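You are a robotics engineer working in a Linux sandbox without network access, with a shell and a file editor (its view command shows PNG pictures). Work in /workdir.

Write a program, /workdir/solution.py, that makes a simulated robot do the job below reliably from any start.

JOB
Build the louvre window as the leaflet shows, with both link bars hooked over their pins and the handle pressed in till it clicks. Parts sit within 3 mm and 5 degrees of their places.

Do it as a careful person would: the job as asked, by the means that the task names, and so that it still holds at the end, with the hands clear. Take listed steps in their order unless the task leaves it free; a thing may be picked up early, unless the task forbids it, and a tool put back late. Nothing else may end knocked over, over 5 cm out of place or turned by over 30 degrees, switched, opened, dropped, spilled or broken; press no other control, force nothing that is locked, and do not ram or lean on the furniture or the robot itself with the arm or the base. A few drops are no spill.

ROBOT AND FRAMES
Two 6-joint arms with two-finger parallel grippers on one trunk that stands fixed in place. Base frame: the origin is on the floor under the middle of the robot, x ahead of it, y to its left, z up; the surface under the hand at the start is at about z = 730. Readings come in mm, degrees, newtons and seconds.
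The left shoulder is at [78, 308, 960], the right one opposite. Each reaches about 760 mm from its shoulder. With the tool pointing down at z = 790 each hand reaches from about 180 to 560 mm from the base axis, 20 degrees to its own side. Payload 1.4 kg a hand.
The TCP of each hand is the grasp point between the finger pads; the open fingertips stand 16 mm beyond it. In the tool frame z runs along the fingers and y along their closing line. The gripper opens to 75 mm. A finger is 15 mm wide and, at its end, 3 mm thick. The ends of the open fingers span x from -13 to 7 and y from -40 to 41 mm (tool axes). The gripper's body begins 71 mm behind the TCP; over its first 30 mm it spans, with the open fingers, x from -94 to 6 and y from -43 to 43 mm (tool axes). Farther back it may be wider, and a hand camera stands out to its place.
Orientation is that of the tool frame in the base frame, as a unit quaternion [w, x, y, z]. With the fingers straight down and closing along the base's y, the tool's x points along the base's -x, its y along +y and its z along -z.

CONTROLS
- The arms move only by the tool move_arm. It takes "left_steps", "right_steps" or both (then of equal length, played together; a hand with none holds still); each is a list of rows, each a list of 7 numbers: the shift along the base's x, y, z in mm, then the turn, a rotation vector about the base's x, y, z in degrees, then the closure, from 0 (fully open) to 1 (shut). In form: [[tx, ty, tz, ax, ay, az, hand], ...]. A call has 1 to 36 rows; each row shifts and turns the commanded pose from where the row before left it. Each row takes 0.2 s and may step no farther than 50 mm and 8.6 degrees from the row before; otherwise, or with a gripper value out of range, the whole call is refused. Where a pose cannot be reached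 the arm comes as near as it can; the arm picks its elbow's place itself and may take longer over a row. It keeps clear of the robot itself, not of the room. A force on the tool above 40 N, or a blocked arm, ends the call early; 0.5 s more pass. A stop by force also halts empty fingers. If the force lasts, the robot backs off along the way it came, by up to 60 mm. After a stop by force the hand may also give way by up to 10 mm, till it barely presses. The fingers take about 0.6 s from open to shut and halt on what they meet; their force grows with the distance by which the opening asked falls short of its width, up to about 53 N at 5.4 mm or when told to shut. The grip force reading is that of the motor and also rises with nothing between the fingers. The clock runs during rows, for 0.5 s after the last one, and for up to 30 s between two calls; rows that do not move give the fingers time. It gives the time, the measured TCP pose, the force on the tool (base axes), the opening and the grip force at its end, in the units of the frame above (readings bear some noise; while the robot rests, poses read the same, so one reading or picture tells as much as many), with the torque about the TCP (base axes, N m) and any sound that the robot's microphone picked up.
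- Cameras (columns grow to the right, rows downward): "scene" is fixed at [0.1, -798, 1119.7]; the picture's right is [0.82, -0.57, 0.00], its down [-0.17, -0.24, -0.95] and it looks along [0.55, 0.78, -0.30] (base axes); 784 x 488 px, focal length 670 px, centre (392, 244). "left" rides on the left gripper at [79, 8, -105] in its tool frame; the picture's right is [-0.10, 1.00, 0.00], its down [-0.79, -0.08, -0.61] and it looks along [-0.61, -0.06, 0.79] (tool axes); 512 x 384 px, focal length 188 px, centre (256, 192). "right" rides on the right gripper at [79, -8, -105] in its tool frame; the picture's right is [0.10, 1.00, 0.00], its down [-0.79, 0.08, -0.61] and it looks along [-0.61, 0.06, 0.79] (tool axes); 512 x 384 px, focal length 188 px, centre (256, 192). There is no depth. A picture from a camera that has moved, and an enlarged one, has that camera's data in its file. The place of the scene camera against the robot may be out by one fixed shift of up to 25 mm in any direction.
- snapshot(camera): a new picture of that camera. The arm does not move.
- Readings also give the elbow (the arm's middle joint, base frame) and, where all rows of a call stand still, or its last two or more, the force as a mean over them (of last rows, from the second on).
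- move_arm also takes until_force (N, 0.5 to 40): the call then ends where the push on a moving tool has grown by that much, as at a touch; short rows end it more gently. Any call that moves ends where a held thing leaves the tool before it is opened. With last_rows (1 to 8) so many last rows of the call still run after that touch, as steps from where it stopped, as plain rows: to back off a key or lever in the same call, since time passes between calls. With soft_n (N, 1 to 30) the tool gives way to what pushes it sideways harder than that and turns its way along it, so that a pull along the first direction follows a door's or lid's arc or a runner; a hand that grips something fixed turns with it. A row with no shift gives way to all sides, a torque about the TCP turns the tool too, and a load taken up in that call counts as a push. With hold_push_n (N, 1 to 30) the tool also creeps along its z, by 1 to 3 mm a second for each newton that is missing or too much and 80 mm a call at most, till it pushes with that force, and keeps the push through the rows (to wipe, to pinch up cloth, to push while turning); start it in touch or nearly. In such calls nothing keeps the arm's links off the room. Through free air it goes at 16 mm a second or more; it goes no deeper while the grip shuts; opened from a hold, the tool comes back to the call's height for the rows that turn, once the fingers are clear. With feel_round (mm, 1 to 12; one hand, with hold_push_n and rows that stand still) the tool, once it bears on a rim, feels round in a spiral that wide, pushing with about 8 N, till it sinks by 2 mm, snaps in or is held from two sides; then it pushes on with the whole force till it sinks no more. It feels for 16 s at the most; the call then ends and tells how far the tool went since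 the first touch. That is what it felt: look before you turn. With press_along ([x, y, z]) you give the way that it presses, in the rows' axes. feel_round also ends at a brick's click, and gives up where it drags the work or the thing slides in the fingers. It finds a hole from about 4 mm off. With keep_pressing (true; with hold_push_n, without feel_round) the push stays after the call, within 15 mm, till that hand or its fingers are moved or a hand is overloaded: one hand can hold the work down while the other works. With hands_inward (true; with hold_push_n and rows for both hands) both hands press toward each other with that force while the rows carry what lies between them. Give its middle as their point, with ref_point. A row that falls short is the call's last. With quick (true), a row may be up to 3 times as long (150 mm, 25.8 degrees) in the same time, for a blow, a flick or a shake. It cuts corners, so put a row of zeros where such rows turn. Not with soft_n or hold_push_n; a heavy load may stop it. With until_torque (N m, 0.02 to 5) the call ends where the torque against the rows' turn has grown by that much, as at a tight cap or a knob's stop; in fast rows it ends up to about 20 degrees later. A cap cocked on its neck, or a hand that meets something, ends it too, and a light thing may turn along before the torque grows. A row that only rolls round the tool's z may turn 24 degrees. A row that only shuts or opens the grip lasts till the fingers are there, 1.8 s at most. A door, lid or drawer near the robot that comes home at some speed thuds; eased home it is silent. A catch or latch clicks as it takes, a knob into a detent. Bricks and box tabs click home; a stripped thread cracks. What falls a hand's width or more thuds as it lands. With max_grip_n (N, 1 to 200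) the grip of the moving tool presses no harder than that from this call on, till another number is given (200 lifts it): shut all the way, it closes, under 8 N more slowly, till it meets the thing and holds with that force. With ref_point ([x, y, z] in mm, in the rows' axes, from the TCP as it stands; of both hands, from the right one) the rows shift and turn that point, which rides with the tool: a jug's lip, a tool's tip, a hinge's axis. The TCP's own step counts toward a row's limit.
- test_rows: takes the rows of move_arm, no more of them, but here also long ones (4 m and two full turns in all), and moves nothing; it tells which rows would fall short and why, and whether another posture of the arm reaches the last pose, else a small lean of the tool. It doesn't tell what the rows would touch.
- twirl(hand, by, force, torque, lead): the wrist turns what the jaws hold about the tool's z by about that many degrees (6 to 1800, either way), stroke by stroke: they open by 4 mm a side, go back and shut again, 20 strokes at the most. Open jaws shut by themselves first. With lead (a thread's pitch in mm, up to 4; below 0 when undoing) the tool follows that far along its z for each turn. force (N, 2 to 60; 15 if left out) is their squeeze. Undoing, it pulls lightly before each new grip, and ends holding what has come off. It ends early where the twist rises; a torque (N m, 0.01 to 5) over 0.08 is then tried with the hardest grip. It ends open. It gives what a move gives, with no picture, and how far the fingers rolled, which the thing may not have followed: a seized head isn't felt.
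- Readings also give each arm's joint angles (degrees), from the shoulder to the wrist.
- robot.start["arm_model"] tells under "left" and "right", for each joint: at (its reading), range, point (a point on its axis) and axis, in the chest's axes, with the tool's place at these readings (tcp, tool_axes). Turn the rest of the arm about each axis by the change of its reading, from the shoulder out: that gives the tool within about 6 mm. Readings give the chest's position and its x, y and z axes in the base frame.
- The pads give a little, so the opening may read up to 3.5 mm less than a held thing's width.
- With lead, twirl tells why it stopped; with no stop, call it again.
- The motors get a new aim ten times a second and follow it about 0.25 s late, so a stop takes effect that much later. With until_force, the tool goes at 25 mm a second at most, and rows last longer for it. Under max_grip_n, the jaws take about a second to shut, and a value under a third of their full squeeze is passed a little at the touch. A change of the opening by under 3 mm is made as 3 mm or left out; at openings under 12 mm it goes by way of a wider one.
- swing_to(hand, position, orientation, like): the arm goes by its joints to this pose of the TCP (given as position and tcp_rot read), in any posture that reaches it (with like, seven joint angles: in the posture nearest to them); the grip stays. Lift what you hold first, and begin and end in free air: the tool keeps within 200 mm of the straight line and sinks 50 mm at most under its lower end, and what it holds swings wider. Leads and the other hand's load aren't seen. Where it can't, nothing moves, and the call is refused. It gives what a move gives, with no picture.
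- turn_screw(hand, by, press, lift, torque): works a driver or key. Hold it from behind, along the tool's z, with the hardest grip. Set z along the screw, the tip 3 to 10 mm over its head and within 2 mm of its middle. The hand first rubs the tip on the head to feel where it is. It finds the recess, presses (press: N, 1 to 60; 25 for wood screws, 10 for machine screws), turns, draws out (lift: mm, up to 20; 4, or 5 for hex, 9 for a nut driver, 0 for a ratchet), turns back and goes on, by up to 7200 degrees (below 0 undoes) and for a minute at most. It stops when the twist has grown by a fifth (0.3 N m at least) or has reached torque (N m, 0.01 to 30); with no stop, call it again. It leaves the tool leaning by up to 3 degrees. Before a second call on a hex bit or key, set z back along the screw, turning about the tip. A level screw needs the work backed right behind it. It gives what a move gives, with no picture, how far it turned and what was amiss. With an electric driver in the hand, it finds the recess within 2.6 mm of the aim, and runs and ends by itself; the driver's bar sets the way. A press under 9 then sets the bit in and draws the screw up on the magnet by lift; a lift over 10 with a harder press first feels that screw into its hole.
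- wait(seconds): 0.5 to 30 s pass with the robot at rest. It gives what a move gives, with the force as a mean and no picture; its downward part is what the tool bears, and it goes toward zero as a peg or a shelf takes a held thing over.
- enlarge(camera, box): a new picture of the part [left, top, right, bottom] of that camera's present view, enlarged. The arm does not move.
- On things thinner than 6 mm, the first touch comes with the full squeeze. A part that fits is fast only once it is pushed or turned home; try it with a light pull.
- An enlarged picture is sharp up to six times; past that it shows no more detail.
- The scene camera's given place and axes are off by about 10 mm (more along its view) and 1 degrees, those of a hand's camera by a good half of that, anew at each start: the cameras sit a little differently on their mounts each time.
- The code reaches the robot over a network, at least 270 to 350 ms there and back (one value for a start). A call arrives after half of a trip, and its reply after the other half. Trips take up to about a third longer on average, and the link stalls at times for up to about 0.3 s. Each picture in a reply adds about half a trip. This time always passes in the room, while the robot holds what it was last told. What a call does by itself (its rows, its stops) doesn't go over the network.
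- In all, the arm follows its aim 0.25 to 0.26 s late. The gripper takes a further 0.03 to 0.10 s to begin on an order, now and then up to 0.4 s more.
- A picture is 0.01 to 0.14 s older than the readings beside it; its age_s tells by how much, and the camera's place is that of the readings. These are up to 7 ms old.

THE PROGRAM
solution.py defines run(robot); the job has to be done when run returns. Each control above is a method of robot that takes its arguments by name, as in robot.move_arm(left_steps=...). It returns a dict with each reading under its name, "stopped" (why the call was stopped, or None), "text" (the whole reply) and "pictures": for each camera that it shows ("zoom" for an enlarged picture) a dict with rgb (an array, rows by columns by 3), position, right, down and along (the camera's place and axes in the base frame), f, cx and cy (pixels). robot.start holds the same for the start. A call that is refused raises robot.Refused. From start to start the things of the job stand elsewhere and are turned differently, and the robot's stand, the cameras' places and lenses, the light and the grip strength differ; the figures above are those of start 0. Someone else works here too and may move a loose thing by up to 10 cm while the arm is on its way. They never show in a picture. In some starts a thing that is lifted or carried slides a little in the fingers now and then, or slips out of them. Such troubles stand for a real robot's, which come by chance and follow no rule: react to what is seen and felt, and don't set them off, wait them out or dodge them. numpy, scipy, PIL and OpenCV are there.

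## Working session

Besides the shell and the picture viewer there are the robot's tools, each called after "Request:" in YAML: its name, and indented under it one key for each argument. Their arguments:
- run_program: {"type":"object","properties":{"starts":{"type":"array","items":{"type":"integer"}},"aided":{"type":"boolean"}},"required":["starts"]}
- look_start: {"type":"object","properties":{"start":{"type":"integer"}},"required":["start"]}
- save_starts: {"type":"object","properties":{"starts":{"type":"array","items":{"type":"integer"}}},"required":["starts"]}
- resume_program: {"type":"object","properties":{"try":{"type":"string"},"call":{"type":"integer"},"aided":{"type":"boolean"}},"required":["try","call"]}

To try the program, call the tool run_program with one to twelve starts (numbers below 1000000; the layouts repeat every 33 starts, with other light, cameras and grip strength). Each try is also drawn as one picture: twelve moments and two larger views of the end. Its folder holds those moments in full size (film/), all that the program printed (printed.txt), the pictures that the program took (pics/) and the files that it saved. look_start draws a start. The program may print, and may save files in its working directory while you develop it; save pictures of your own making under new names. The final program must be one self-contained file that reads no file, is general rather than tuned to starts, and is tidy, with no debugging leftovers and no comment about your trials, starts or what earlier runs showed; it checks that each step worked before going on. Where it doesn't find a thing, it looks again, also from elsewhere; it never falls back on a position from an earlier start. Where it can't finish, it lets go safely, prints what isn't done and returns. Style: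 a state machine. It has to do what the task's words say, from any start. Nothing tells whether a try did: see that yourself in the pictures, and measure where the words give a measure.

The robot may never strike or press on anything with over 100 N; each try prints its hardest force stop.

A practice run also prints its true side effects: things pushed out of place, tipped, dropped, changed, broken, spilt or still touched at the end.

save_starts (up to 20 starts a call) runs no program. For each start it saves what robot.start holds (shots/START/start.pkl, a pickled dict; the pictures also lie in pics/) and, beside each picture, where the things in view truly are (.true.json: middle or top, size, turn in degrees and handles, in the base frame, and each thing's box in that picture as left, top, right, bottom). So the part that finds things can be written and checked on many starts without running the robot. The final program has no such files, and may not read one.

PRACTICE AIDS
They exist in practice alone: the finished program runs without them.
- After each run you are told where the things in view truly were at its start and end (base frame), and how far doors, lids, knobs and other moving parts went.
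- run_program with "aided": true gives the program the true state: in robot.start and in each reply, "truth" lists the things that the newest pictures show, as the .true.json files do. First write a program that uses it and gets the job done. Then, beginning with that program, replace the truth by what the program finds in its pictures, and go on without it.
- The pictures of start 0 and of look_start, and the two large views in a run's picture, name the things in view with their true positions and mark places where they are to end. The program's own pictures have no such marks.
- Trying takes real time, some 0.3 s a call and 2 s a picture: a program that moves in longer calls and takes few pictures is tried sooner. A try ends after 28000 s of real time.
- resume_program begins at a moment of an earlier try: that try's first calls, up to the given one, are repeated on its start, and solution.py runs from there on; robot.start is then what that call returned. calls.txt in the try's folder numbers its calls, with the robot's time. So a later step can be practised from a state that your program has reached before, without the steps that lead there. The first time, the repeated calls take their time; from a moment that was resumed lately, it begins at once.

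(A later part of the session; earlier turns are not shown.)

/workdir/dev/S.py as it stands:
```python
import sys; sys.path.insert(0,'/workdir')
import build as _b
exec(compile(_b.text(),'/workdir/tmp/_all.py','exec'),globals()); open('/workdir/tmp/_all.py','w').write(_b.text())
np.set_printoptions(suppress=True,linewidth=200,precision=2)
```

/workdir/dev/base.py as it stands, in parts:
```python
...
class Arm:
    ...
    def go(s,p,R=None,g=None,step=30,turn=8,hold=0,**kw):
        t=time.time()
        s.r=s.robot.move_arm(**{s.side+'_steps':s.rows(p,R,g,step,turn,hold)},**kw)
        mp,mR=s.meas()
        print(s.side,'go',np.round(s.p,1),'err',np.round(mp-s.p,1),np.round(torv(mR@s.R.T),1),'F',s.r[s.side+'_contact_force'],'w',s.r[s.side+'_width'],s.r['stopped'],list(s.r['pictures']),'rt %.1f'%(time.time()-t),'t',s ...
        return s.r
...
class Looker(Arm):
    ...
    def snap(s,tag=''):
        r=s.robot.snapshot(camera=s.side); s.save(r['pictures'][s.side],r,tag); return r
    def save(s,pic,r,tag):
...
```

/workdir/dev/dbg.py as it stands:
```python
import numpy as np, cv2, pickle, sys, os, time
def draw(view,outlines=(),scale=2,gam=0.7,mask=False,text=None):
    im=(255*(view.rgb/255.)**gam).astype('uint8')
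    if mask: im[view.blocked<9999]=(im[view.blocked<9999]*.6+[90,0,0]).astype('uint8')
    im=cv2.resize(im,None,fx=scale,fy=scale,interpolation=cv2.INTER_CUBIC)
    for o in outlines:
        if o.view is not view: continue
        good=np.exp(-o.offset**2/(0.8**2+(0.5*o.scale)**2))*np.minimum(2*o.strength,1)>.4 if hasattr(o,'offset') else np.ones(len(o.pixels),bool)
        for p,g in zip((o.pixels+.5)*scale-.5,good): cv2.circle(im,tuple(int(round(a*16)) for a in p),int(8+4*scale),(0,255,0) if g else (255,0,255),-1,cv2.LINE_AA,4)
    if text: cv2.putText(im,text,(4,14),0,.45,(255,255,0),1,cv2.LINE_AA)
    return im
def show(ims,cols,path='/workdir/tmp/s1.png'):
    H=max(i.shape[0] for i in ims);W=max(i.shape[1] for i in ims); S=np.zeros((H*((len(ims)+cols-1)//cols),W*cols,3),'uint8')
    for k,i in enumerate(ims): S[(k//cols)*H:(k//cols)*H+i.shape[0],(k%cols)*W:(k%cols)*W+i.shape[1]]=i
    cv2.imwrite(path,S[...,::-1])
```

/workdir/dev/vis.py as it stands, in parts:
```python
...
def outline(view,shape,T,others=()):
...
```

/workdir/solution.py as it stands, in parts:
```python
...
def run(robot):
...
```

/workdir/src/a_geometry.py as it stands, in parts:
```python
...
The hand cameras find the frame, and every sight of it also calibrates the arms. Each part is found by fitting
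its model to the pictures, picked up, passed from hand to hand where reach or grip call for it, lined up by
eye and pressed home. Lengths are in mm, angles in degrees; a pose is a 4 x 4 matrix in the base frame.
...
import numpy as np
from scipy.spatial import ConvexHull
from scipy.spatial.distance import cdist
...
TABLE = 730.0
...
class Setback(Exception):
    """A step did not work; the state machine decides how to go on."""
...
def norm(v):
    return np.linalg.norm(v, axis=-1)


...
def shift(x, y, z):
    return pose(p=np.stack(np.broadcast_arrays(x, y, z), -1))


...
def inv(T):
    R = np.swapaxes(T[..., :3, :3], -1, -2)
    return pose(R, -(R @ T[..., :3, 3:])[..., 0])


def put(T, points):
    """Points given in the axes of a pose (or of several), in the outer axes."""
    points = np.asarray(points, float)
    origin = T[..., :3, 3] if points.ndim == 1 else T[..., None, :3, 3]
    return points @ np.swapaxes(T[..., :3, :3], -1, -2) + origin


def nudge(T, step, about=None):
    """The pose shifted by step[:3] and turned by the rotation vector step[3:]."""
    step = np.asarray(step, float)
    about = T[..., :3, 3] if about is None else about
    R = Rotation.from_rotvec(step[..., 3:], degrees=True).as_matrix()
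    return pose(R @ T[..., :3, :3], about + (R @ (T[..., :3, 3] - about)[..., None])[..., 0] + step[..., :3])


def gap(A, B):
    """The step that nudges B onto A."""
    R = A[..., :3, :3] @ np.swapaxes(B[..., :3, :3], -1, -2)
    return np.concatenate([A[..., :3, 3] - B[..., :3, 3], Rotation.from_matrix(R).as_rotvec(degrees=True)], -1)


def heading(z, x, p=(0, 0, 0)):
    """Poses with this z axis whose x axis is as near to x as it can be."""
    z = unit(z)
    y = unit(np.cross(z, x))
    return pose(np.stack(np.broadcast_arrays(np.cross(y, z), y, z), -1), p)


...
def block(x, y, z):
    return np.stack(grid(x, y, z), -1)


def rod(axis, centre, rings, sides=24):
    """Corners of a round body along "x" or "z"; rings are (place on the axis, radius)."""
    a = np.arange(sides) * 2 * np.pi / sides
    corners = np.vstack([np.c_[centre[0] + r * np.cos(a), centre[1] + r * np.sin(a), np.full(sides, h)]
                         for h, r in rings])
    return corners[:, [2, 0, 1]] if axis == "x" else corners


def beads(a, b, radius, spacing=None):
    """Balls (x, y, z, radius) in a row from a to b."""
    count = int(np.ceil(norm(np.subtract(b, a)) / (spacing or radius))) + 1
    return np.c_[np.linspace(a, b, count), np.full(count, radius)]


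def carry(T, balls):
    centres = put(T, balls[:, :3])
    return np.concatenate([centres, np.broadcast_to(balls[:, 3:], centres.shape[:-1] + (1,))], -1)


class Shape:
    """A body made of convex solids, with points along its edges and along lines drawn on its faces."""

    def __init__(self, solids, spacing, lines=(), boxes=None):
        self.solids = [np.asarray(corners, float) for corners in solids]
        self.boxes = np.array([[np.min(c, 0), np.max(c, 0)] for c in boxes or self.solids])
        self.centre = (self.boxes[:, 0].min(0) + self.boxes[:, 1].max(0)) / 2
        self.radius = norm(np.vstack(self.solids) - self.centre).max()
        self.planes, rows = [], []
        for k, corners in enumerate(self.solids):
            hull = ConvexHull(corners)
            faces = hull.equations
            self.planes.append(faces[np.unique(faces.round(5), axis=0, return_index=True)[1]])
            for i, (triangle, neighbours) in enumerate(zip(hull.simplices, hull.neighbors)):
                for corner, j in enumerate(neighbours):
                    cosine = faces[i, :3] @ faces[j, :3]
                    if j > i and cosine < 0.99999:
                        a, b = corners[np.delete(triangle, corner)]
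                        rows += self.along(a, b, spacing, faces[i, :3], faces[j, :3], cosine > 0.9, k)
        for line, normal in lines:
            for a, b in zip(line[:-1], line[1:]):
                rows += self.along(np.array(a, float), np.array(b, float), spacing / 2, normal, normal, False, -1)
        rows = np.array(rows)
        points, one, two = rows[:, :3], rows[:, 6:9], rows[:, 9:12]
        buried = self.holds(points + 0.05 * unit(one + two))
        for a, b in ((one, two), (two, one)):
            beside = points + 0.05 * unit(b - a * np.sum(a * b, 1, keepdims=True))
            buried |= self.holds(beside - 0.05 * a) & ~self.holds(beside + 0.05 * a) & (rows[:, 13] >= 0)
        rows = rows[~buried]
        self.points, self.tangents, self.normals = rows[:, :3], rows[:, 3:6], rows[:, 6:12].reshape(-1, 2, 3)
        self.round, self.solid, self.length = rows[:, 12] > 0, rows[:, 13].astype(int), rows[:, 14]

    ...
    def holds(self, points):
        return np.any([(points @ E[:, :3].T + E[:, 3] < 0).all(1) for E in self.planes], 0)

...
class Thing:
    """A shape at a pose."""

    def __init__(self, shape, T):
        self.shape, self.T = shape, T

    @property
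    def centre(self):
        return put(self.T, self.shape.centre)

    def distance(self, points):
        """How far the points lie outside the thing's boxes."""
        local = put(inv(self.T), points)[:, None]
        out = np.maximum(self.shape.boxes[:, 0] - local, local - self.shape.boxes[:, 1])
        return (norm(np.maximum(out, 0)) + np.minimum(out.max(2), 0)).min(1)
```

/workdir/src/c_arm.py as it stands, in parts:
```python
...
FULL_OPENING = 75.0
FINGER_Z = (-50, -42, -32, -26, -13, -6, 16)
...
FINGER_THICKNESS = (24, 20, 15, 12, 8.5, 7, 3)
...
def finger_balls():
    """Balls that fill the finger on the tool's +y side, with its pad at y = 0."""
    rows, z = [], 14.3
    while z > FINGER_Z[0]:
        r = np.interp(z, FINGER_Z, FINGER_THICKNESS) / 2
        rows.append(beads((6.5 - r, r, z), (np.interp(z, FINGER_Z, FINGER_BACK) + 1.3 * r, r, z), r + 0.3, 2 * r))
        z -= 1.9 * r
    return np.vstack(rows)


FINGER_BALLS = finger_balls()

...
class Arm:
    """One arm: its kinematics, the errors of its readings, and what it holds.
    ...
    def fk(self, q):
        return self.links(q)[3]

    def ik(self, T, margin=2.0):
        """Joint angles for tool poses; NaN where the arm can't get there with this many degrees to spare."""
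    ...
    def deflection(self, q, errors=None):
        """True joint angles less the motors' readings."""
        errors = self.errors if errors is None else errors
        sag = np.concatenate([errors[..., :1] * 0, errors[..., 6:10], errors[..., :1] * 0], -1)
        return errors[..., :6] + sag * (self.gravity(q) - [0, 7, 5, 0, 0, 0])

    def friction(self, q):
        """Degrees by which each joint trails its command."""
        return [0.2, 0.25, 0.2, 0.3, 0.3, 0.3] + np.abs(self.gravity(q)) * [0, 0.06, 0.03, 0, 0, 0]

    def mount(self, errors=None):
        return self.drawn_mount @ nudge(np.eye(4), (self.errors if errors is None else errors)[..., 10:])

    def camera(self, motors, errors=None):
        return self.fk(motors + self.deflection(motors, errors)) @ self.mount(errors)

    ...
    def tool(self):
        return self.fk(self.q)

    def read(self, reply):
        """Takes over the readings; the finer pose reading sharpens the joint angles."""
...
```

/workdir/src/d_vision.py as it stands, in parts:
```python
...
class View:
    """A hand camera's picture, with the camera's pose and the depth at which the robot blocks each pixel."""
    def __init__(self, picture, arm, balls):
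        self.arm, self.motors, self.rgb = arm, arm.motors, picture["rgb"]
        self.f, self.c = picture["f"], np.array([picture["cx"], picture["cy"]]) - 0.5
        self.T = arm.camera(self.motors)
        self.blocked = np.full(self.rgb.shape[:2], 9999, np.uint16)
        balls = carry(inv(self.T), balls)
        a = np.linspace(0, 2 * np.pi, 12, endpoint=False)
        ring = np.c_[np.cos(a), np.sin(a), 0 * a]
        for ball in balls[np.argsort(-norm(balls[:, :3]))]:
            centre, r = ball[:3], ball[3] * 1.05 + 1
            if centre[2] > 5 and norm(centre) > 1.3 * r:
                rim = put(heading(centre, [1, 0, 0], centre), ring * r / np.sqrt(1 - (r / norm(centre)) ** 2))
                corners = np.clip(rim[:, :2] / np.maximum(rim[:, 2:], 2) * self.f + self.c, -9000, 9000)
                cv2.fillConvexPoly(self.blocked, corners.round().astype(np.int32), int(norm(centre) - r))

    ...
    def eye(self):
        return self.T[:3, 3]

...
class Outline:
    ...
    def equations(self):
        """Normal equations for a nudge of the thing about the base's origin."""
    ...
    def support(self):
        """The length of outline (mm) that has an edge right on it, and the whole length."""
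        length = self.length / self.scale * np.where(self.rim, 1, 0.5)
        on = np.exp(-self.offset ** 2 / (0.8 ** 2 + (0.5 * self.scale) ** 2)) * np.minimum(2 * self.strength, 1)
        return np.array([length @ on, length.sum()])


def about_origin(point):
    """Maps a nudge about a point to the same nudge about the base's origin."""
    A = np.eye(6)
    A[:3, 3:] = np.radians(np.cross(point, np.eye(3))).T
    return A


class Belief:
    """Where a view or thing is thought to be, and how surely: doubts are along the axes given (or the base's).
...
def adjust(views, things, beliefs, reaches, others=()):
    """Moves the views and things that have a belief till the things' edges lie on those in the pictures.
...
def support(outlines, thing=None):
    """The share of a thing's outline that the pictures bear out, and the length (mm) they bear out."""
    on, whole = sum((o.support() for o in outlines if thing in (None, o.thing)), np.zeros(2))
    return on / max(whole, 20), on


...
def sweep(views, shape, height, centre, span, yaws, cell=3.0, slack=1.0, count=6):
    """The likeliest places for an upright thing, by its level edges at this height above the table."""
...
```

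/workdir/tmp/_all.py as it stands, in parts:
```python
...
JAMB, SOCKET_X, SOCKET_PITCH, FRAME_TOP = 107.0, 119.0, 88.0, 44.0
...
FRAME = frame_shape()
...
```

View /workdir/tmp/s1.png

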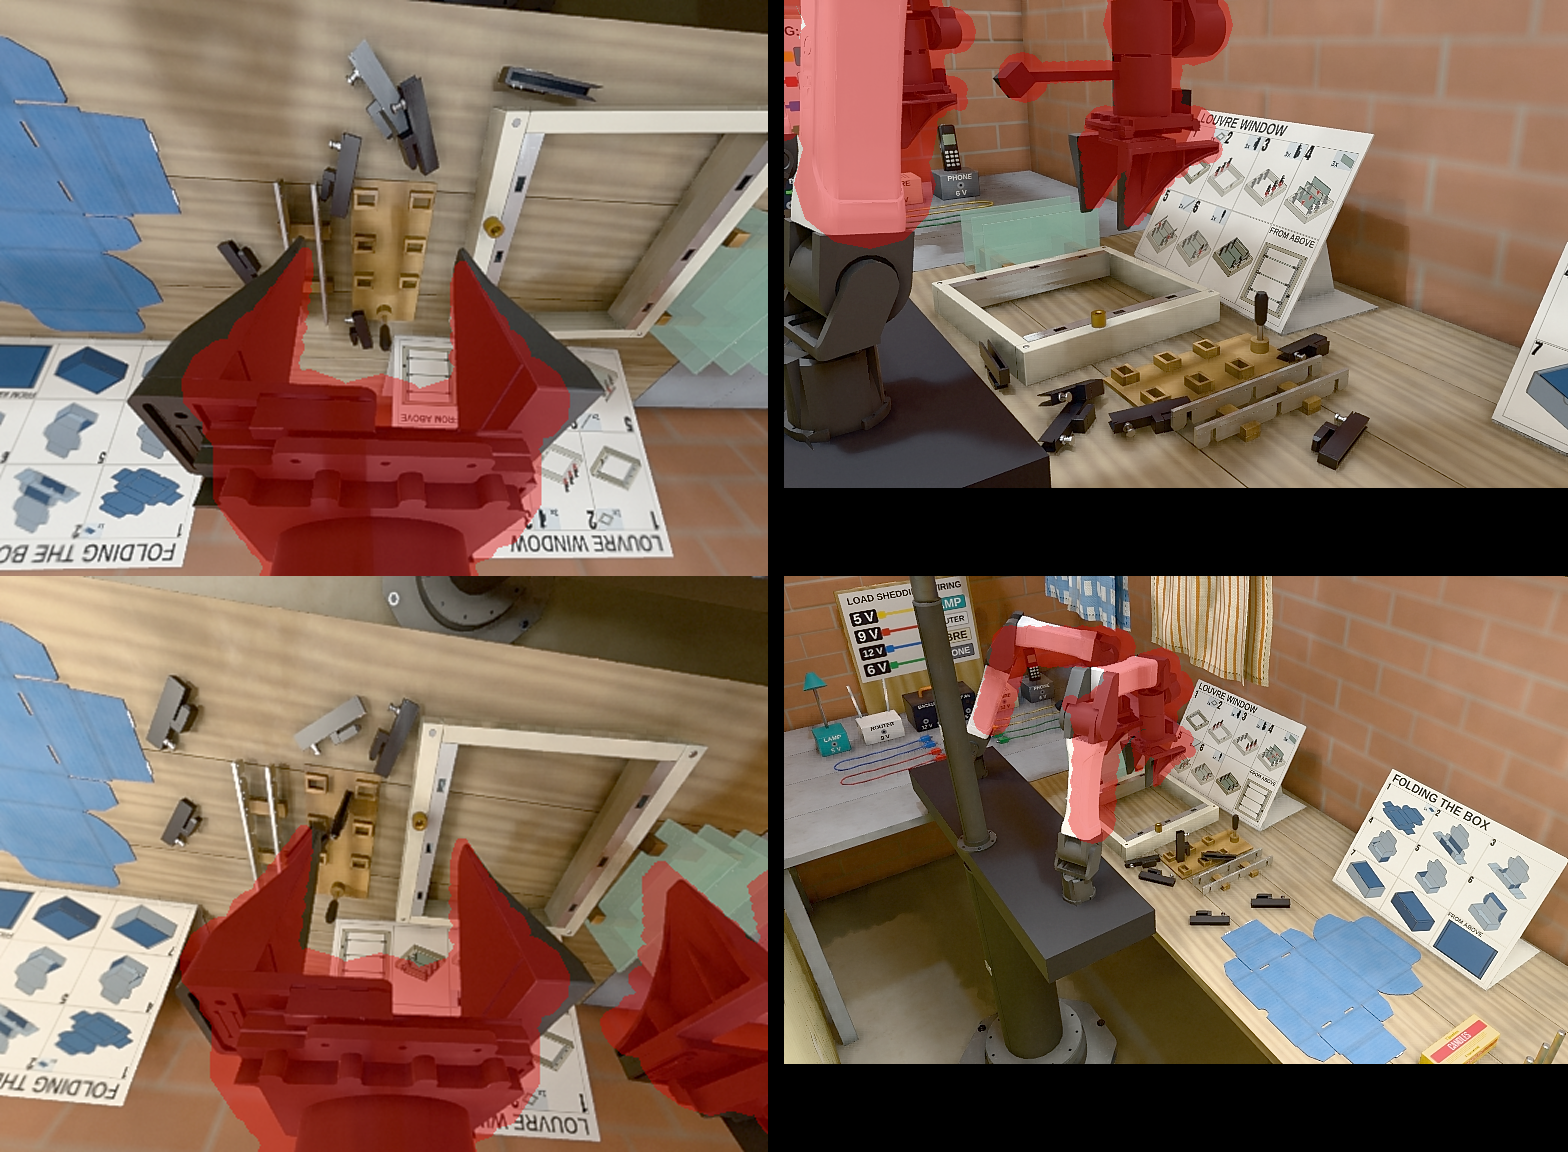

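```bash
cd /workdir; python - <<'E'
import re
s=open('src/a_geometry.py').read()
s=s.replace('''    R = Rotation.from_rotvec(step[..., 3:], degrees=True).as_matrix()
''','''    R = Rotation.from_rotvec(step[..., 3:].reshape(-1, 3), degrees=True).as_matrix().reshape(step.shape[:-1] + (3, 3))
''')
s=s.replace('''    return np.concatenate([A[..., :3, 3] - B[..., :3, 3], Rotation.from_matrix(R).as_rotvec(degrees=True)], -1)
''','''    spin = Rotation.from_matrix(R.reshape(-1, 3, 3)).as_rotvec(degrees=True).reshape(R.shape[:-1])
    return np.concatenate([A[..., :3, 3] - B[..., :3, 3], spin], -1)
''')
s=s.replace('''    def distance(self, points):
        """How far the points lie outside the thing's boxes."""
        local = put(inv(self.T), points)[:, None]
        out = np.maximum(self.shape.boxes[:, 0] - local, local - self.shape.boxes[:, 1])
        return (norm(np.maximum(out, 0)) + np.minimum(out.max(2), 0)).min(1)
''','''    def distance(self, points):
        """How far the points lie outside the thing's boxes."""
        local = put(inv(self.T), points)[..., None, :]
        out = np.maximum(self.shape.boxes[:, 0] - local, local - self.shape.boxes[:, 1])
        return (norm(np.maximum(out, 0)) + np.minimum(out.max(-1), 0)).min(-1)

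    def clearance(self, balls, most=30.0):
        """The least distance to each set of balls, up to a bound."""
        corners = put(self.T, block(*np.c_[self.shape.boxes[:, 0].min(0), self.shape.boxes[:, 1].max(0)]))
        centres, radii = balls[..., :3], balls[..., 3]
        near = np.maximum(corners.min(0) - centres, centres - corners.max(0)).max(-1) < radii + most
        room = np.full(radii.shape, most)
        room[near] = self.distance(centres[near]) - radii[near]
        return np.minimum(room.min(-1), most)
''')
s=s.replace('''    def __init__(self, solids, spacing, lines=(), boxes=None):
        self.solids = [np.asarray(corners, float) for corners in solids]
''','''    def __init__(self, solids, spacing, lines=(), boxes=None, balls=None):
        self.solids, self.balls = [np.asarray(corners, float) for corners in solids], balls
''')
open('src/a_geometry.py','w').write(s)
s=open('src/d_vision.py').read()
a=s.index("        balls = carry(inv(self.T), balls)"); b=s.index("    @property\n    def eye")
s=s[:a]+'''        centres, radii = put(inv(self.T), balls[:, :3]), balls[:, 3] * 1.05 + 1
        ahead = (centres[:, 2] > 5) & (norm(centres) > 1.3 * radii)
        centres, radii = centres[ahead], radii[ahead]
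        widths = radii / np.sqrt(1 - (radii / norm(centres)) ** 2)
        rims = put(heading(centres, [1, 0, 0]), rod("z", (0, 0), [(0, 1)], 12)) * widths[:, None, None]
        rims += centres[:, None]
        corners = np.clip(rims[..., :2] / np.maximum(rims[..., 2:], 2) * self.f + self.c, -9000, 9000)
        depths = norm(centres) - radii
        for k in np.argsort(-depths):
            cv2.fillConvexPoly(self.blocked, corners[k].round().astype(np.int32), int(depths[k]))

'''+s[b:]
open('src/d_vision.py','w').write(s)
s=open('src/c_arm.py').read()
s=s.replace('''        z -= 1.9 * r
    return np.vstack(rows)
''','''        z -= 1.9 * r
    rib = beads((3, 0, -8), (3, 0, -64), 4.5, 8)
    rib[:, 1] = np.interp(rib[:, 2], FINGER_Z, FINGER_THICKNESS) - 3
    return np.vstack([*rows, rib, beads((-4, 12, -58), (-88, 12, -58), 13, 21)])
''')
open('src/c_arm.py','w').write(s)
E
cat > src/e_motion.py <<'E'
# ---------------------------------------------------------------- calibration

class Calibration:
    """Finds the arms' errors and the frame's place from all sightings of the frame and of the fingers."""

    DOUBT = np.r_[1.5, 2.5, 2.5, 2.5, 2.5, 2.5, 0.08, 0.15, 0.5, 0.5, 4, 4, 4, 0.5, 0.5, 0.5]
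    SCATTER = np.array([0.7, 0.7, 0.7, 0.12, 0.12, 0.12])

    def __init__(self, arms):
        self.arms, self.frame = arms, None
        self.sightings = {arm: [] for arm in arms}

    def add(self, outline, of_frame=True):
        """Notes where a camera stood, in the axes of the thing that it saw."""
        view, thing = outline.view, outline.thing
        A, b = outline.equations()
        lever = about_origin(view.eye) @ np.kron(np.eye(2), thing.T[:3, :3])
        H, g = lever.T @ A @ lever, -lever.T @ b
        soften = np.linalg.inv(np.eye(6) + H * (self.SCATTER * (1 if of_frame else 0.4)) ** 2)
        H = soften @ H + np.diag([1e-3] * 3 + [1e-2] * 3)
        seen = nudge(inv(thing.T) @ view.T, np.linalg.solve(H, soften @ g))
        self.sightings[view.arm].append([view.motors, seen, np.linalg.cholesky((H + H.T) / 2).T, of_frame, None])

    def frame_moved(self):
        """Keeps the earlier sightings true: they saw the frame where it stood then."""
        for sighting in itertools.chain(*self.sightings.values()):
            if sighting[4] is None:
                sighting[4] = self.frame.T

    def misses(self, x):
        """Weighted misses of all sightings for each row of x: both arms' errors, then the frame's nudge."""
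        frames = nudge(self.frame.T, x[:, 32:] @ np.eye(6)[[0, 1, 5]])[:, None]
        out = []
        for k, arm in enumerate(self.arms):
            if self.sightings[arm]:
                errors = x[:, None, 16 * k:16 * k + 16]
                motors, seen, weights, of_frame, earlier = zip(*self.sightings[arm])
                moved = np.array([T is not None for T in earlier])[:, None, None]
                stood = np.where(moved, [np.eye(4) if T is None else T for T in earlier], frames)
                cameras = np.where(np.array(of_frame)[:, None, None],
                                   inv(stood) @ arm.camera(np.array(motors), errors), arm.mount(errors))
                out.append(np.einsum("nij,xnj->xni", weights, gap(cameras, np.array(seen))))
        return np.concatenate(out, 1)

    def solve(self):
        prior = np.diag(1 / np.r_[self.DOUBT, self.DOUBT, 200, 200, 50] ** 2)
        for _ in range(3):
            x = np.concatenate([arm.errors for arm in self.arms] + [np.zeros(3)])
            misses = self.misses(x + 0.001 * np.eye(36, 35, -1))
            trust = (1 + np.sum(misses[0] ** 2, 1, keepdims=True) / 25) ** -0.5
            J, r = ((misses[1:] - misses[0]) * trust).reshape(35, -1).T / 0.001, (misses[0] * trust).ravel()
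            x -= np.linalg.solve(J.T @ J + prior, J.T @ r + prior @ x)
            for k, arm in enumerate(self.arms):
                arm.errors = x[16 * k:16 * k + 16]
            self.frame.T = nudge(self.frame.T, x[32:] @ np.eye(6)[[0, 1, 5]])
        self.cov, self.chi = np.linalg.inv(J.T @ J + prior), np.sum(misses[0] ** 2, 1)  #DEV


# ---------------------------------------------------------------- moving and looking

ROW_MM, ROW_DEGREES = 38.0, 7.0
CEILING = 1300.0
JOINT_COST = np.array([1.3, 1.3, 1.1, 1.0, 1.0, 0.9])
PLATFORM = Shape([block((-150, 150), (-420, 420), (0, 165))], 400)


def between(balls, others):
    """The least distance from each set of balls to the other balls."""
    flat = balls.reshape(-1, 4)
    low, high = (others[:, :3] - others[:, 3:]).min(0), (others[:, :3] + others[:, 3:]).max(0)
    near = np.maximum(low - flat[:, :3], flat[:, :3] - high).max(1) < flat[:, 3] + 60
    room = np.full(len(flat), 60.0)
    if near.any():
        room[near] = (cdist(flat[near, :3], others[:, :3]) - others[:, 3]).min(1) - flat[near, 3]
    return room.reshape(balls.shape[:-1]).min(-1)


def fill(path, step):
    """The joint path with points put in, so that no joint moves by more than step between two."""
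    legs = [np.linspace(a, b, int(np.abs(b - a).max() / step) + 2)[1:] for a, b in zip(path[:-1], path[1:])]
    return np.vstack([path[0], *legs])


class Body:
    """The robot as a whole: takes pictures, and moves the arms clear of the things that it knows of."""

    def __init__(self, robot):
        self.robot = robot
        self.left, self.right = self.arms = [Arm(side, robot.start) for side in ("left", "right")]
        self.calibration = Calibration(self.arms)
        self.things = [Thing(PLATFORM, shift(0, 0, TABLE))]
        self.random = np.random.default_rng(0)
        self.heard = ""

    def other(self, arm):
        return self.right if arm is self.left else self.left

    # -- room

    def balls(self, arm, q=None, opening=None, load=True):
        """The arm as balls, with the part that it holds."""
        q = arm.q if q is None else q
        balls = arm.balls(q, arm.opening if opening is None else opening)
        if load and arm.held:
            balls = np.concatenate([balls, carry(arm.fk(q) @ arm.grip, arm.held.shape.balls)], -2)
        return balls

    def clearance(self, balls, skip=()):
        """The least distance from each set of balls to the table and the things on it."""
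        room = np.minimum(balls[..., 2] - balls[..., 3] - TABLE, CEILING - balls[..., 2] - balls[..., 3]).min(-1)
        for thing in self.things:
            if thing not in skip:
                room = np.minimum(room, thing.clearance(balls))
        return room

    def room(self, arm, q, others, opening=None):
        """Clearance of the arm at these joint angles; the other arm counts as 12 mm thicker than it is."""
        balls = self.balls(arm, q, opening)
        return np.minimum(self.clearance(balls), between(balls, others) - 12)

    def route(self, arm, goal, others, opening=None, margin=14.0):
        """A short, free joint path to the goal, or None: a road map whose edges are checked when needed."""
        ends = np.array([arm.q, goal])
        ends_room = self.room(arm, ends, others, opening)
        if ends_room[1] < 0:
            return None

        def is_free(a, b):
            q = fill([a, b], 2.0)
            tools = arm.fk(np.vstack([q, ends]))[:, :3, 3]
            needed = np.minimum((ends_room - 2 + 0.25 * cdist(tools[:-2], tools[-2:])).min(1), margin)
            return all((self.room(arm, q[k::3], others, opening) >= needed[k::3]).all() for k in range(min(3, len(q))))

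        if is_free(*ends):
            return ends
        tools = arm.fk(ends)
        lifts = [shift(0, 0, h) @ tools for h in (40, 90, 150)] + [tools @ shift(0, 0, -h) for h in (50, 110)]
        mix = self.random.uniform(-0.1, 1.1, (500, 6))
        strays = ends[0] + mix * (ends[1] - ends[0]) + self.random.normal(0, 14, (500, 6))
        nodes = np.vstack([arm.ik(np.vstack(lifts)), strays])
        nodes = nodes[arm.room(nodes) > 2][:260]
        nodes = np.vstack([ends, nodes[self.room(arm, nodes, others, opening) > margin][:90]])
        cost, checked = cdist(nodes * JOINT_COST, nodes * JOINT_COST) + 10, set()
        for _ in range(250):
            lengths, before = dijkstra(cost, indices=0, return_predecessors=True)
            if np.isinf(lengths[1]):
                break
            chain = [1]
            while chain[0]:
                chain.insert(0, before[chain[0]])
            for edge in zip(chain[:-1], chain[1:]):
                if edge not in checked and not is_free(*nodes[list(edge)]):
                    cost[edge] = cost[edge[::-1]] = np.inf
                    break
                checked.add(edge)
            else:
                return nodes[chain]
        return None

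    # -- moving

    @staticmethod
    def pace(arm, path, speed):
        """The joint path cut into rows of at most speed mm, eased in and out."""
        q = fill(path, 1.0)
        tools = arm.fk(q)
        steps = gap(tools[1:], tools[:-1])
        spin = np.maximum(norm(steps[:, 3:]), np.abs(np.diff(q, axis=0)).max(1))
        way = np.r_[0, np.cumsum(np.maximum(norm(steps[:, :3]) / speed, spin / min(ROW_DEGREES, speed / 2)) + 1e-9)]
        count = int(np.ceil(way[-1] + 0.9))
        strides = np.r_[0.55, np.ones(count - 2), 0.55] if count > 2 else np.ones(count)
        marks = np.cumsum(strides) / strides.sum() * way[-1]
        return np.stack([np.interp(marks, way, column) for column in q.T], -1)

    def call(self, method, **arguments):
        reply = getattr(self.robot, method)(**arguments)
        if "left_position" in reply:
            for arm in self.arms:
                arm.read(reply)
        self.heard += " ".join(re.findall("click", reply["text"]))
        return reply

    def send(self, aims, rest=0):
        """Plays the arms' motor aims, a row for each; tells whether all rows were run."""
        rows = {}
        for arm, series in aims.items():
            tools, rows[arm] = arm.fk(np.vstack([arm.aim, series])), []
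            for step in gap(tools[1:], tools[:-1]):
                parts = int(max(norm(step[:3]) / 49.5, norm(step[3:]) / 8.5)) + 1
                rows[arm] += [[*map(float, step / parts), arm.closure]] * parts
            arm.aim = series[-1]
        count = max(map(len, rows.values())) + rest
        for arm in rows:
            rows[arm] += [[0.0] * 6 + [arm.closure]] * (count - len(rows[arm]))
        for k in range(0, count, 36):
            if self.call("move_arm", **{arm.side + "_steps": rows[arm][k:k + 36] for arm in rows})["stopped"]:
                for arm in rows:
                    arm.aim = arm.motors.copy()
                return False
        return True

    def follow(self, plans, rest=0, free=True):
        """Moves the arms through rows of true joint angles; each aim leads its joint by that joint's friction."""
        aims, before = {}, {arm: arm.motors for arm in plans}
        for arm, rows in plans.items():
            motors, aim, aims[arm] = arm.motors, arm.aim, []
            for q in rows:
                goal, band = q - arm.deflection(q), arm.friction(q)
                moves = np.abs(goal - motors) > 0.04
                aim = np.where(moves, goal + band * np.sign(goal - motors), aim)
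                motors = np.where(moves, goal, motors)
                aims[arm].append(aim)
        done = self.send({arm: np.array(series) for arm, series in aims.items()}, rest)
        for arm in plans if free else ():
            lead, band = arm.aim - arm.motors, arm.friction(arm.q)
            way = np.sign(aims[arm][-1] - plans[arm][-1] + arm.deflection(plans[arm][-1]))
            trailing = done & ((arm.motors - before[arm]) * way > 0.15)
            arm.aim = arm.motors + np.where(trailing, band * way, np.clip(lead, -band, band))
        dbg.moved(self, plans, done)  #DEV
        return done

    def travel(self, goals, openings=None):
        """Takes one or both arms to joint goals through free air, together where they stay clear of each other."""
        openings = {arm: max(arm.opening, FULL_OPENING * (1 - arm.closure)) for arm in goals}
        for _ in range(3):
            for order in itertools.permutations(goals):
                plans, at = {}, {}
                for arm in order:
                    other = self.other(arm)
                    path = self.route(arm, goals[arm], self.balls(other, at.get(other)), openings[arm])
                    if path is None:
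                        break
                    plans[arm], at[arm] = self.pace(arm, path, ROW_MM), goals[arm]
                else:
                    break
            else:
                raise Setback("there is no free way for the arms")
            if not (self.follow(plans) if self.keep_apart(plans) else all(self.follow({a: plans[a]}) for a in plans)):
                raise Setback("an arm was stopped on its way")
            goals = {arm: q for arm, q in goals.items() if np.abs(arm.q - q).max() > 4}
            if not goals:
                return
        raise Setback("an arm does not get where it should")

    def keep_apart(self, plans):
        if len(plans) < 2:
            return True
        count = max(map(len, plans.values()))
        one, two = (self.balls(arm, rows[np.minimum(np.arange(count), len(rows) - 1)]) for arm, rows in plans.items())
        return min(between(a, b) for a, b in zip(one, two)) > 30

    def line(self, arm, start, goal):
        """Joint angles along the straight way between two tool poses, or None."""
        step = gap(goal, start)
        count = int(max(norm(step[:3]) / 6, norm(step[3:]) / 3)) + 2
        q = arm.ik(nudge(start, np.linspace(0, 1, count)[:, None] * step), margin=-0.5)
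        return None if np.isnan(q).any() else q

    def glide(self, arm, *goals, speed=15.0, rest=0, free=True):
        """Moves the tool along straight lines through the poses."""
        lines = [self.line(arm, a, b) for a, b in zip((arm.tool, *goals), goals)]
        if any(line is None for line in lines):
            raise Setback(f"the {arm.side} hand can't go straight to where it should")
        if not self.follow({arm: self.pace(arm, np.vstack(lines), speed)}, rest, free):
            raise Setback(f"the {arm.side} hand was stopped")

    def settle(self, arm, goal, within=1.0, speed=15.0):
        """Glides to a pose in free air and takes out what friction leaves of the error."""
        for _ in range(4):
            self.glide(arm, goal, speed=speed)
            if norm(gap(arm.tool, goal) * [1, 1, 1, 1, 1, 1]) < within:
                return

    def set_fingers(self, arm, opening):
        arm.closure = float(np.clip(1 - opening / FULL_OPENING, 0, 1))
        self.send({arm: arm.aim[None]})

    # -- looking

    def look(self, arm, target=None, width=None):
        """A picture from a hand's camera: the whole view, or one about width mm wide around the target."""
        if target is None:
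            picture = self.call("snapshot", camera=arm.side)["pictures"][arm.side]
        else:
            whole = self.robot.start["pictures"][arm.side]
            size, local = np.array(whole["rgb"].shape[1::-1]), put(inv(arm.camera(arm.motors)), target)
            middle = local[:2] / local[2] * whole["f"] + [whole["cx"], whole["cy"]]
            span = size * np.clip(width * whole["f"] * norm(local) / local[2] ** 2 / size[0], 1 / 6, 1)
            corner = np.clip(middle - span / 2, 0, size - span)
            box = [int(edge) for edge in np.r_[corner, corner + span].round()]
            picture = self.call("enlarge", camera=arm.side, box=box)["pictures"]["zoom"]
        view = View(picture, arm, np.vstack([self.balls(each, load=False) for each in self.arms]))
        dbg.seen(view)  #DEV
        return view

    def vantage(self, arm, target, distances, cost=None, others=None, lowest=30, skip=()):
        """Joint angles from which the arm's camera has a free sight of the target, or None.

        cost(directions, q) rates the directions from the target to the camera; a degree of travel counts 1.
        """
        others = self.balls(self.other(arm)) if others is None else others
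        count = 12000
        rise = np.arcsin(self.random.uniform(np.sin(np.radians(lowest)), 1, count))
        azimuth, roll = self.random.uniform(-np.pi, np.pi, (2, count))
        directions = np.c_[np.cos(rise) * np.cos(azimuth), np.cos(rise) * np.sin(azimuth), np.sin(rise)]
        eyes = target + directions * self.random.uniform(*distances, (count, 1))
        rays = np.c_[self.random.uniform(-0.5, 0.5, count), self.random.uniform(-0.55, -0.3, count), np.ones(count)]
        cameras = heading(-directions, np.c_[np.cos(roll), np.sin(roll), 0 * roll], eyes) @ inv(heading(rays, [1, 0, 0]))
        q = arm.ik(cameras @ inv(arm.mount()), margin=5)
        costs = norm((q - arm.q) * JOINT_COST) + (cost(directions, q) if cost else 0)
        order = np.argsort(costs)[:min(600, np.isfinite(costs).sum())]
        for batch in np.array_split(order, 15):
            for k in batch[self.room(arm, q[batch], others) > 20] if len(batch) else ():
                sight = beads(target + 45 * directions[k], eyes[k], 4, 8)
                if self.clearance(sight, skip) > 0 and between(sight, others) > 15:
                    return q[k]
        return None


E
sed -i 's/^from scipy.spatial import ConvexHull/from scipy.sparse.csgraph import dijkstra\nfrom scipy.spatial import ConvexHull/' src/a_geometry.py
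cat >> dev/dbg.py <<'E'
VIEWS=[]; T0=time.time(); LIVE=False
def begin(robot):
    global LIVE; LIVE=True
    np.set_printoptions(suppress=True,linewidth=220,precision=1)
    sys.stdout=open('out.txt','w',buffering=1)
def log(*a):
    print('[%4d]'%(time.time()-T0),*a)
def seen(view):
    view.n=len(VIEWS); view.T_read=view.T.copy(); VIEWS.append(view)
def moved(body,plans,done):
    if LIVE:
        for arm,rows in plans.items():
            g=arm.fk(rows[-1]); log('   move',arm.side,len(rows),'to',g[:3,3],'err',arm.tool[:3,3]-g[:3,3],'dq',arm.q-rows[-1],'F',arm.force,'w',arm.opening,'' if done else 'STOPPED')
def save(name,obj):
    import __main__,types
    class P(pickle.Pickler):
        def persistent_id(s,o):
            if type(o).__name__=='Robot' or type(o).__name__=='Mock': return ('robot',)
            if isinstance(o,type) and o.__name__ in G and G[o.__name__] is o: return ('g',o.__name__)
            if type(o).__name__=='Shape':
                for k,v in G.items():
                    if v is o: return ('g',k)
            return None
    P(open(name,'wb')).dump(obj)
def load(name,G_,robot=None):
    class U(pickle.Unpickler):
        def persistent_load(s,p): return robot if p[0]=='robot' else G_[p[1]]
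    return U(open(name,'rb')).load()
G={}
E
cat > tmp/t2.py <<'E'
import sys,pickle,time; sys.path.insert(0,'dev')
from S import *
ims=[]
for s,side,idx in ((9,'right',(0,5)),(17,'left',(0,4)),(19,'right',(2,8)),(22,'left',(1,3))):
    E=[e for e in pickle.load(open(f'runs/007_start{s}/log_{side}.pkl','rb')) if e['tag'].startswith('frame')]
    st=pickle.load(open(f'shots/{s}/start.pkl','rb')); arm=Arm(side,st)
    for k in idx:
        arm.read(E[k]['read']); v=View(E[k]['pic'],arm,arm.balls(arm.q,75)); t=time.time()
        C=sweep([v],FRAME,FRAME_TOP,np.array([400.,50]),220,np.arange(0,180,3),slack=1.3); t1=time.time(); R=[]; T0=v.T
        for T in C:
            v.T=T0; th=Thing(FRAME,T); O=adjust([v],[th],[Belief(v,[20,20,20,4,4,4])],(10,8,6,5,4,3,2,2)); R.append((support(O),v.T,O))
        b=max(R,key=lambda r:r[0][1]); v.T=b[1]
        print(s,side,k,'%.1f %.1f'%(t1-t,time.time()-t1),[('%.2f %d'%r[0]) for r in R],gap(v.T,T0)); ims.append(dbg.draw(v,b[2],1))
dbg.show(ims,3)
E
python tmp/t2.py
```

```text
9 right 0 3.2 0.5 ['0.72 1836', '0.46 1159', '0.48 1213', '0.37 886', '0.31 740', '0.31 752'] [ 5.08  0.84  1.6  -0.15  1.05 -0.82]
9 right 5 2.8 0.4 ['0.83 2172', '0.62 1625', '0.59 1518', '0.42 1106', '0.37 954', '0.37 932'] [ 7.69  6.25  3.57 -0.8   1.44 -0.51]
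17 left 0 2.9 0.4 ['0.74 1678', '0.54 1249', '0.44 991', '0.47 1016', '0.47 1063', '0.29 666'] [-19.98 -13.36   0.35   1.25  -1.61   3.  ]
17 left 4 2.9 0.3 ['0.64 1142', '0.56 1048', '0.35 659', '0.36 586', '0.43 715', '0.21 376'] [-14.63   0.45  16.42   2.04  -1.89   2.24]
19 right 2 2.9 0.4 ['0.76 2072', '0.50 1373', '0.41 1101', '0.40 1134', '0.38 1037', '0.26 717'] [16.3   2.8  -6.07  0.21  1.74  1.92]
19 right 8 3.0 0.4 ['0.77 1748', '0.51 1215', '0.39 804', '0.39 822', '0.45 893', '0.41 924'] [15.92 -0.64 -1.2   0.22  1.43  2.17]
22 left 1 2.1 0.3 ['0.40 969', '0.61 1318', '0.45 1064', '0.40 832', '0.53 1149', '0.41 950'] [-33.13  -4.55   5.17   1.13  -4.99   1.12]
22 left 3 2.8 0.3 ['0.84 2118', '0.58 1452', '0.66 1692', '0.49 1360', '0.36 1040', '0.29 744'] [-27.61   2.79  -4.96  -0.61  -3.39   1.34]
```

View /workdir/tmp/s1.png

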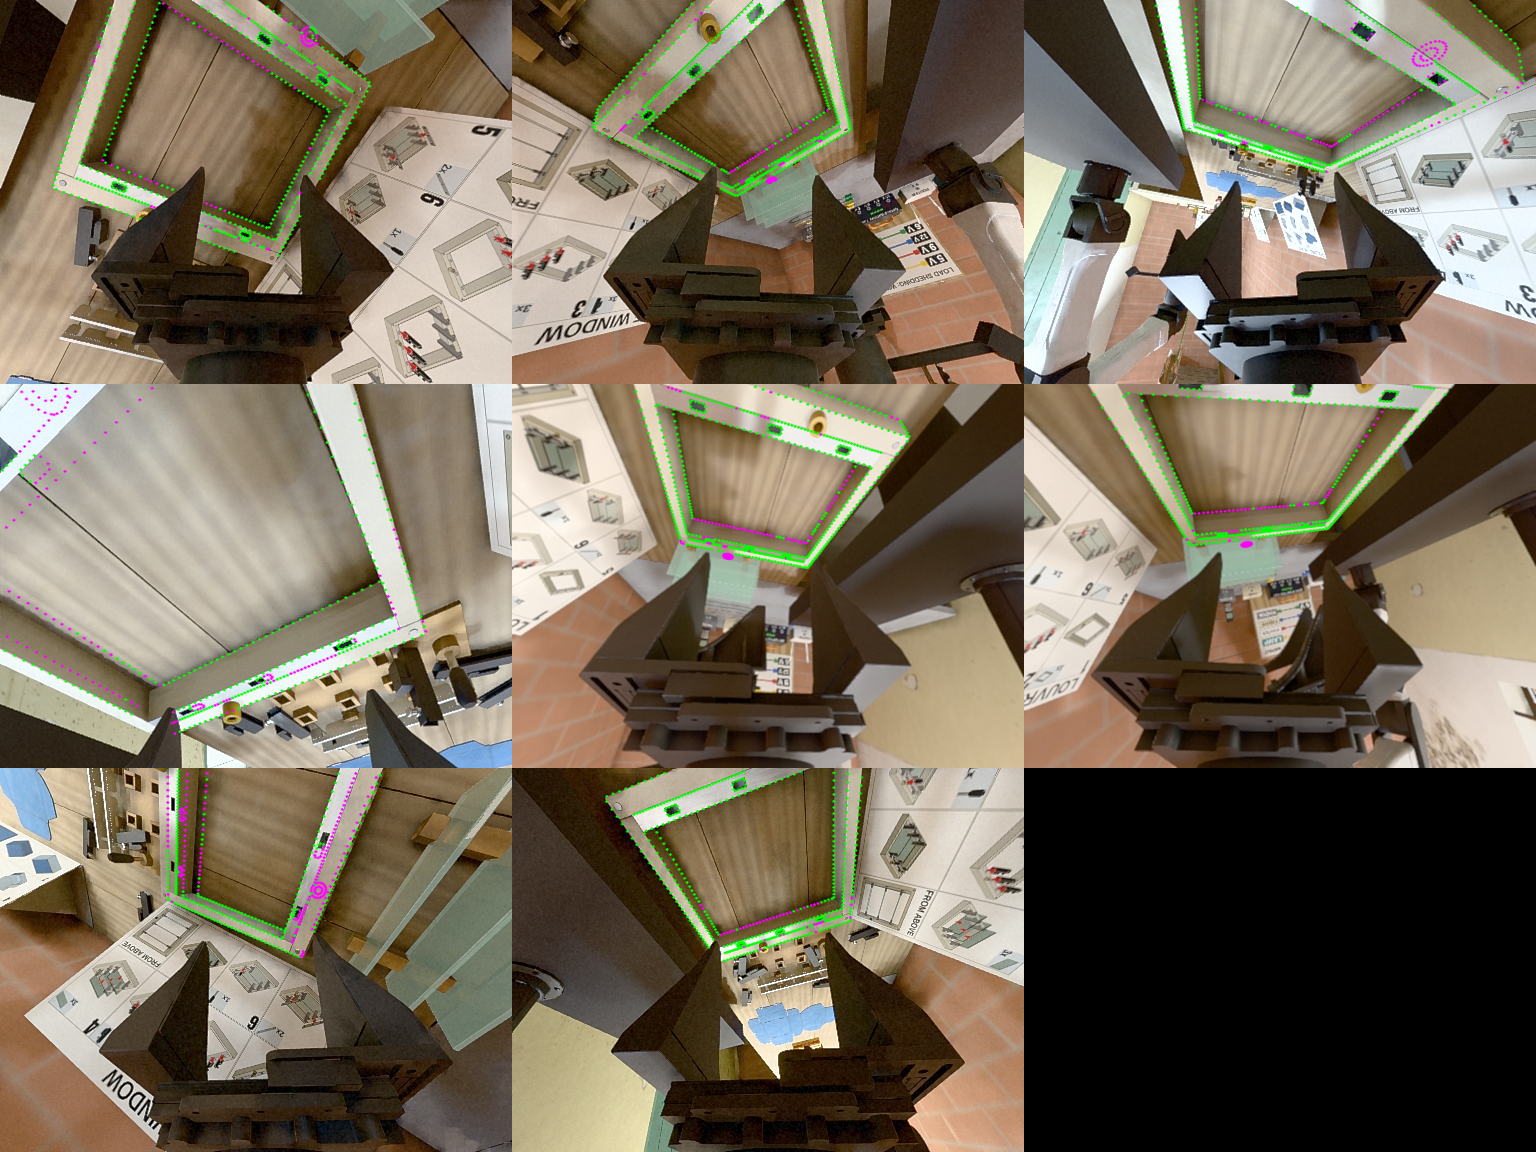

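```bash
cd /workdir; grep -l "pillow\|towel" shots/*/pics/*.true.json | head; python - <<'E'
import json,glob
for f in glob.glob('/workdir/shots/*/pics/*.true.json'):
    d=json.load(open(f)); d=d if isinstance(d,list) else d.get('things',d)
    for t in d:
        if 'pillow' in t['name'] or 'towel' in t['name']: print(f,t)
from PIL import Image
import numpy as np
best=[]
for k in list(range(36))+[66,67]:
    c=json.load(open(f'/workdir/shots/{k}/pics/000_scene.json')); best.append((c['along'][2]+244/c['f'],k,c['position']))
best.sort(reverse=True); print(best[:6])
ims=[Image.open(f'/workdir/shots/{k}/pics/000_scene.png') for _,k,_ in best[:4]]
S=Image.new('RGB',(784*2,488*2))
for k,i in enumerate(ims): S.paste(i,((k%2)*784,(k//2)*488))
S.save('/workdir/tmp/s1.png')
E
```

```text
shots/11/pics/000_left.true.json
shots/11/pics/000_right.true.json
shots/11/pics/000_scene.true.json
/workdir/shots/11/pics/000_scene.true.json {'name': 'pillow slip', 'centre': [300.0, 93.0, 1458.0], 'corners': [[284.0, 261.0, 1317.0], [289.0, -64.0, 1442.0], [312.0, -79.0, 1316.0], [312.0, 253.0, 1592.0]], 'top_z': 1610.0, 'own_corners': [[312.0, -79.0, 1316.0], [316.0, 246.0, 1314.0], [284.0, 261.0, 1317.0], [289.0, -58.0, 1315.0]], 'lies_open': 0.08, 'box': [420, 0, 492, 67]}
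/workdir/shots/11/pics/000_right.true.json {'name': 'pillow slip', 'centre': [300.0, 93.0, 1458.0], 'corners': [[284.0, 261.0, 1317.0], [289.0, -64.0, 1442.0], [312.0, -79.0, 1316.0], [312.0, 253.0, 1592.0]], 'top_z': 1610.0, 'own_corners': [[312.0, -79.0, 1316.0], [316.0, 246.0, 1314.0], [284.0, 261.0, 1317.0], [289.0, -58.0, 1315.0]], 'lies_open': 0.08}
/workdir/shots/11/pics/000_left.true.json {'name': 'pillow slip', 'centre': [300.0, 93.0, 1458.0], 'corners': [[284.0, 261.0, 1317.0], [289.0, -64.0, 1442.0], [312.0, -79.0, 1316.0], [312.0, 253.0, 1592.0]], 'top_z': 1610.0, 'own_corners': [[312.0, -79.0, 1316.0], [316.0, 246.0, 1314.0], [284.0, 261.0, 1317.0], [289.0, -58.0, 1315.0]], 'lies_open': 0.08}
[(0.1311618138424821, 9, [52.1, 754.4, 1045.4]), (0.12326181384248211, 22, [-74.1, -854.1, 1059.4]), (0.0671618138424821, 0, [0.1, -798.0, 1119.7]), (0.049361813842482116, 23, [-162.1, -1171.6, 1255.6]), (0.03706181384248208, 27, [102.6, 858.4, 1100.5]), (0.0328618138424821, 3, [-221.5, -1026.7, 1239.6])]
```

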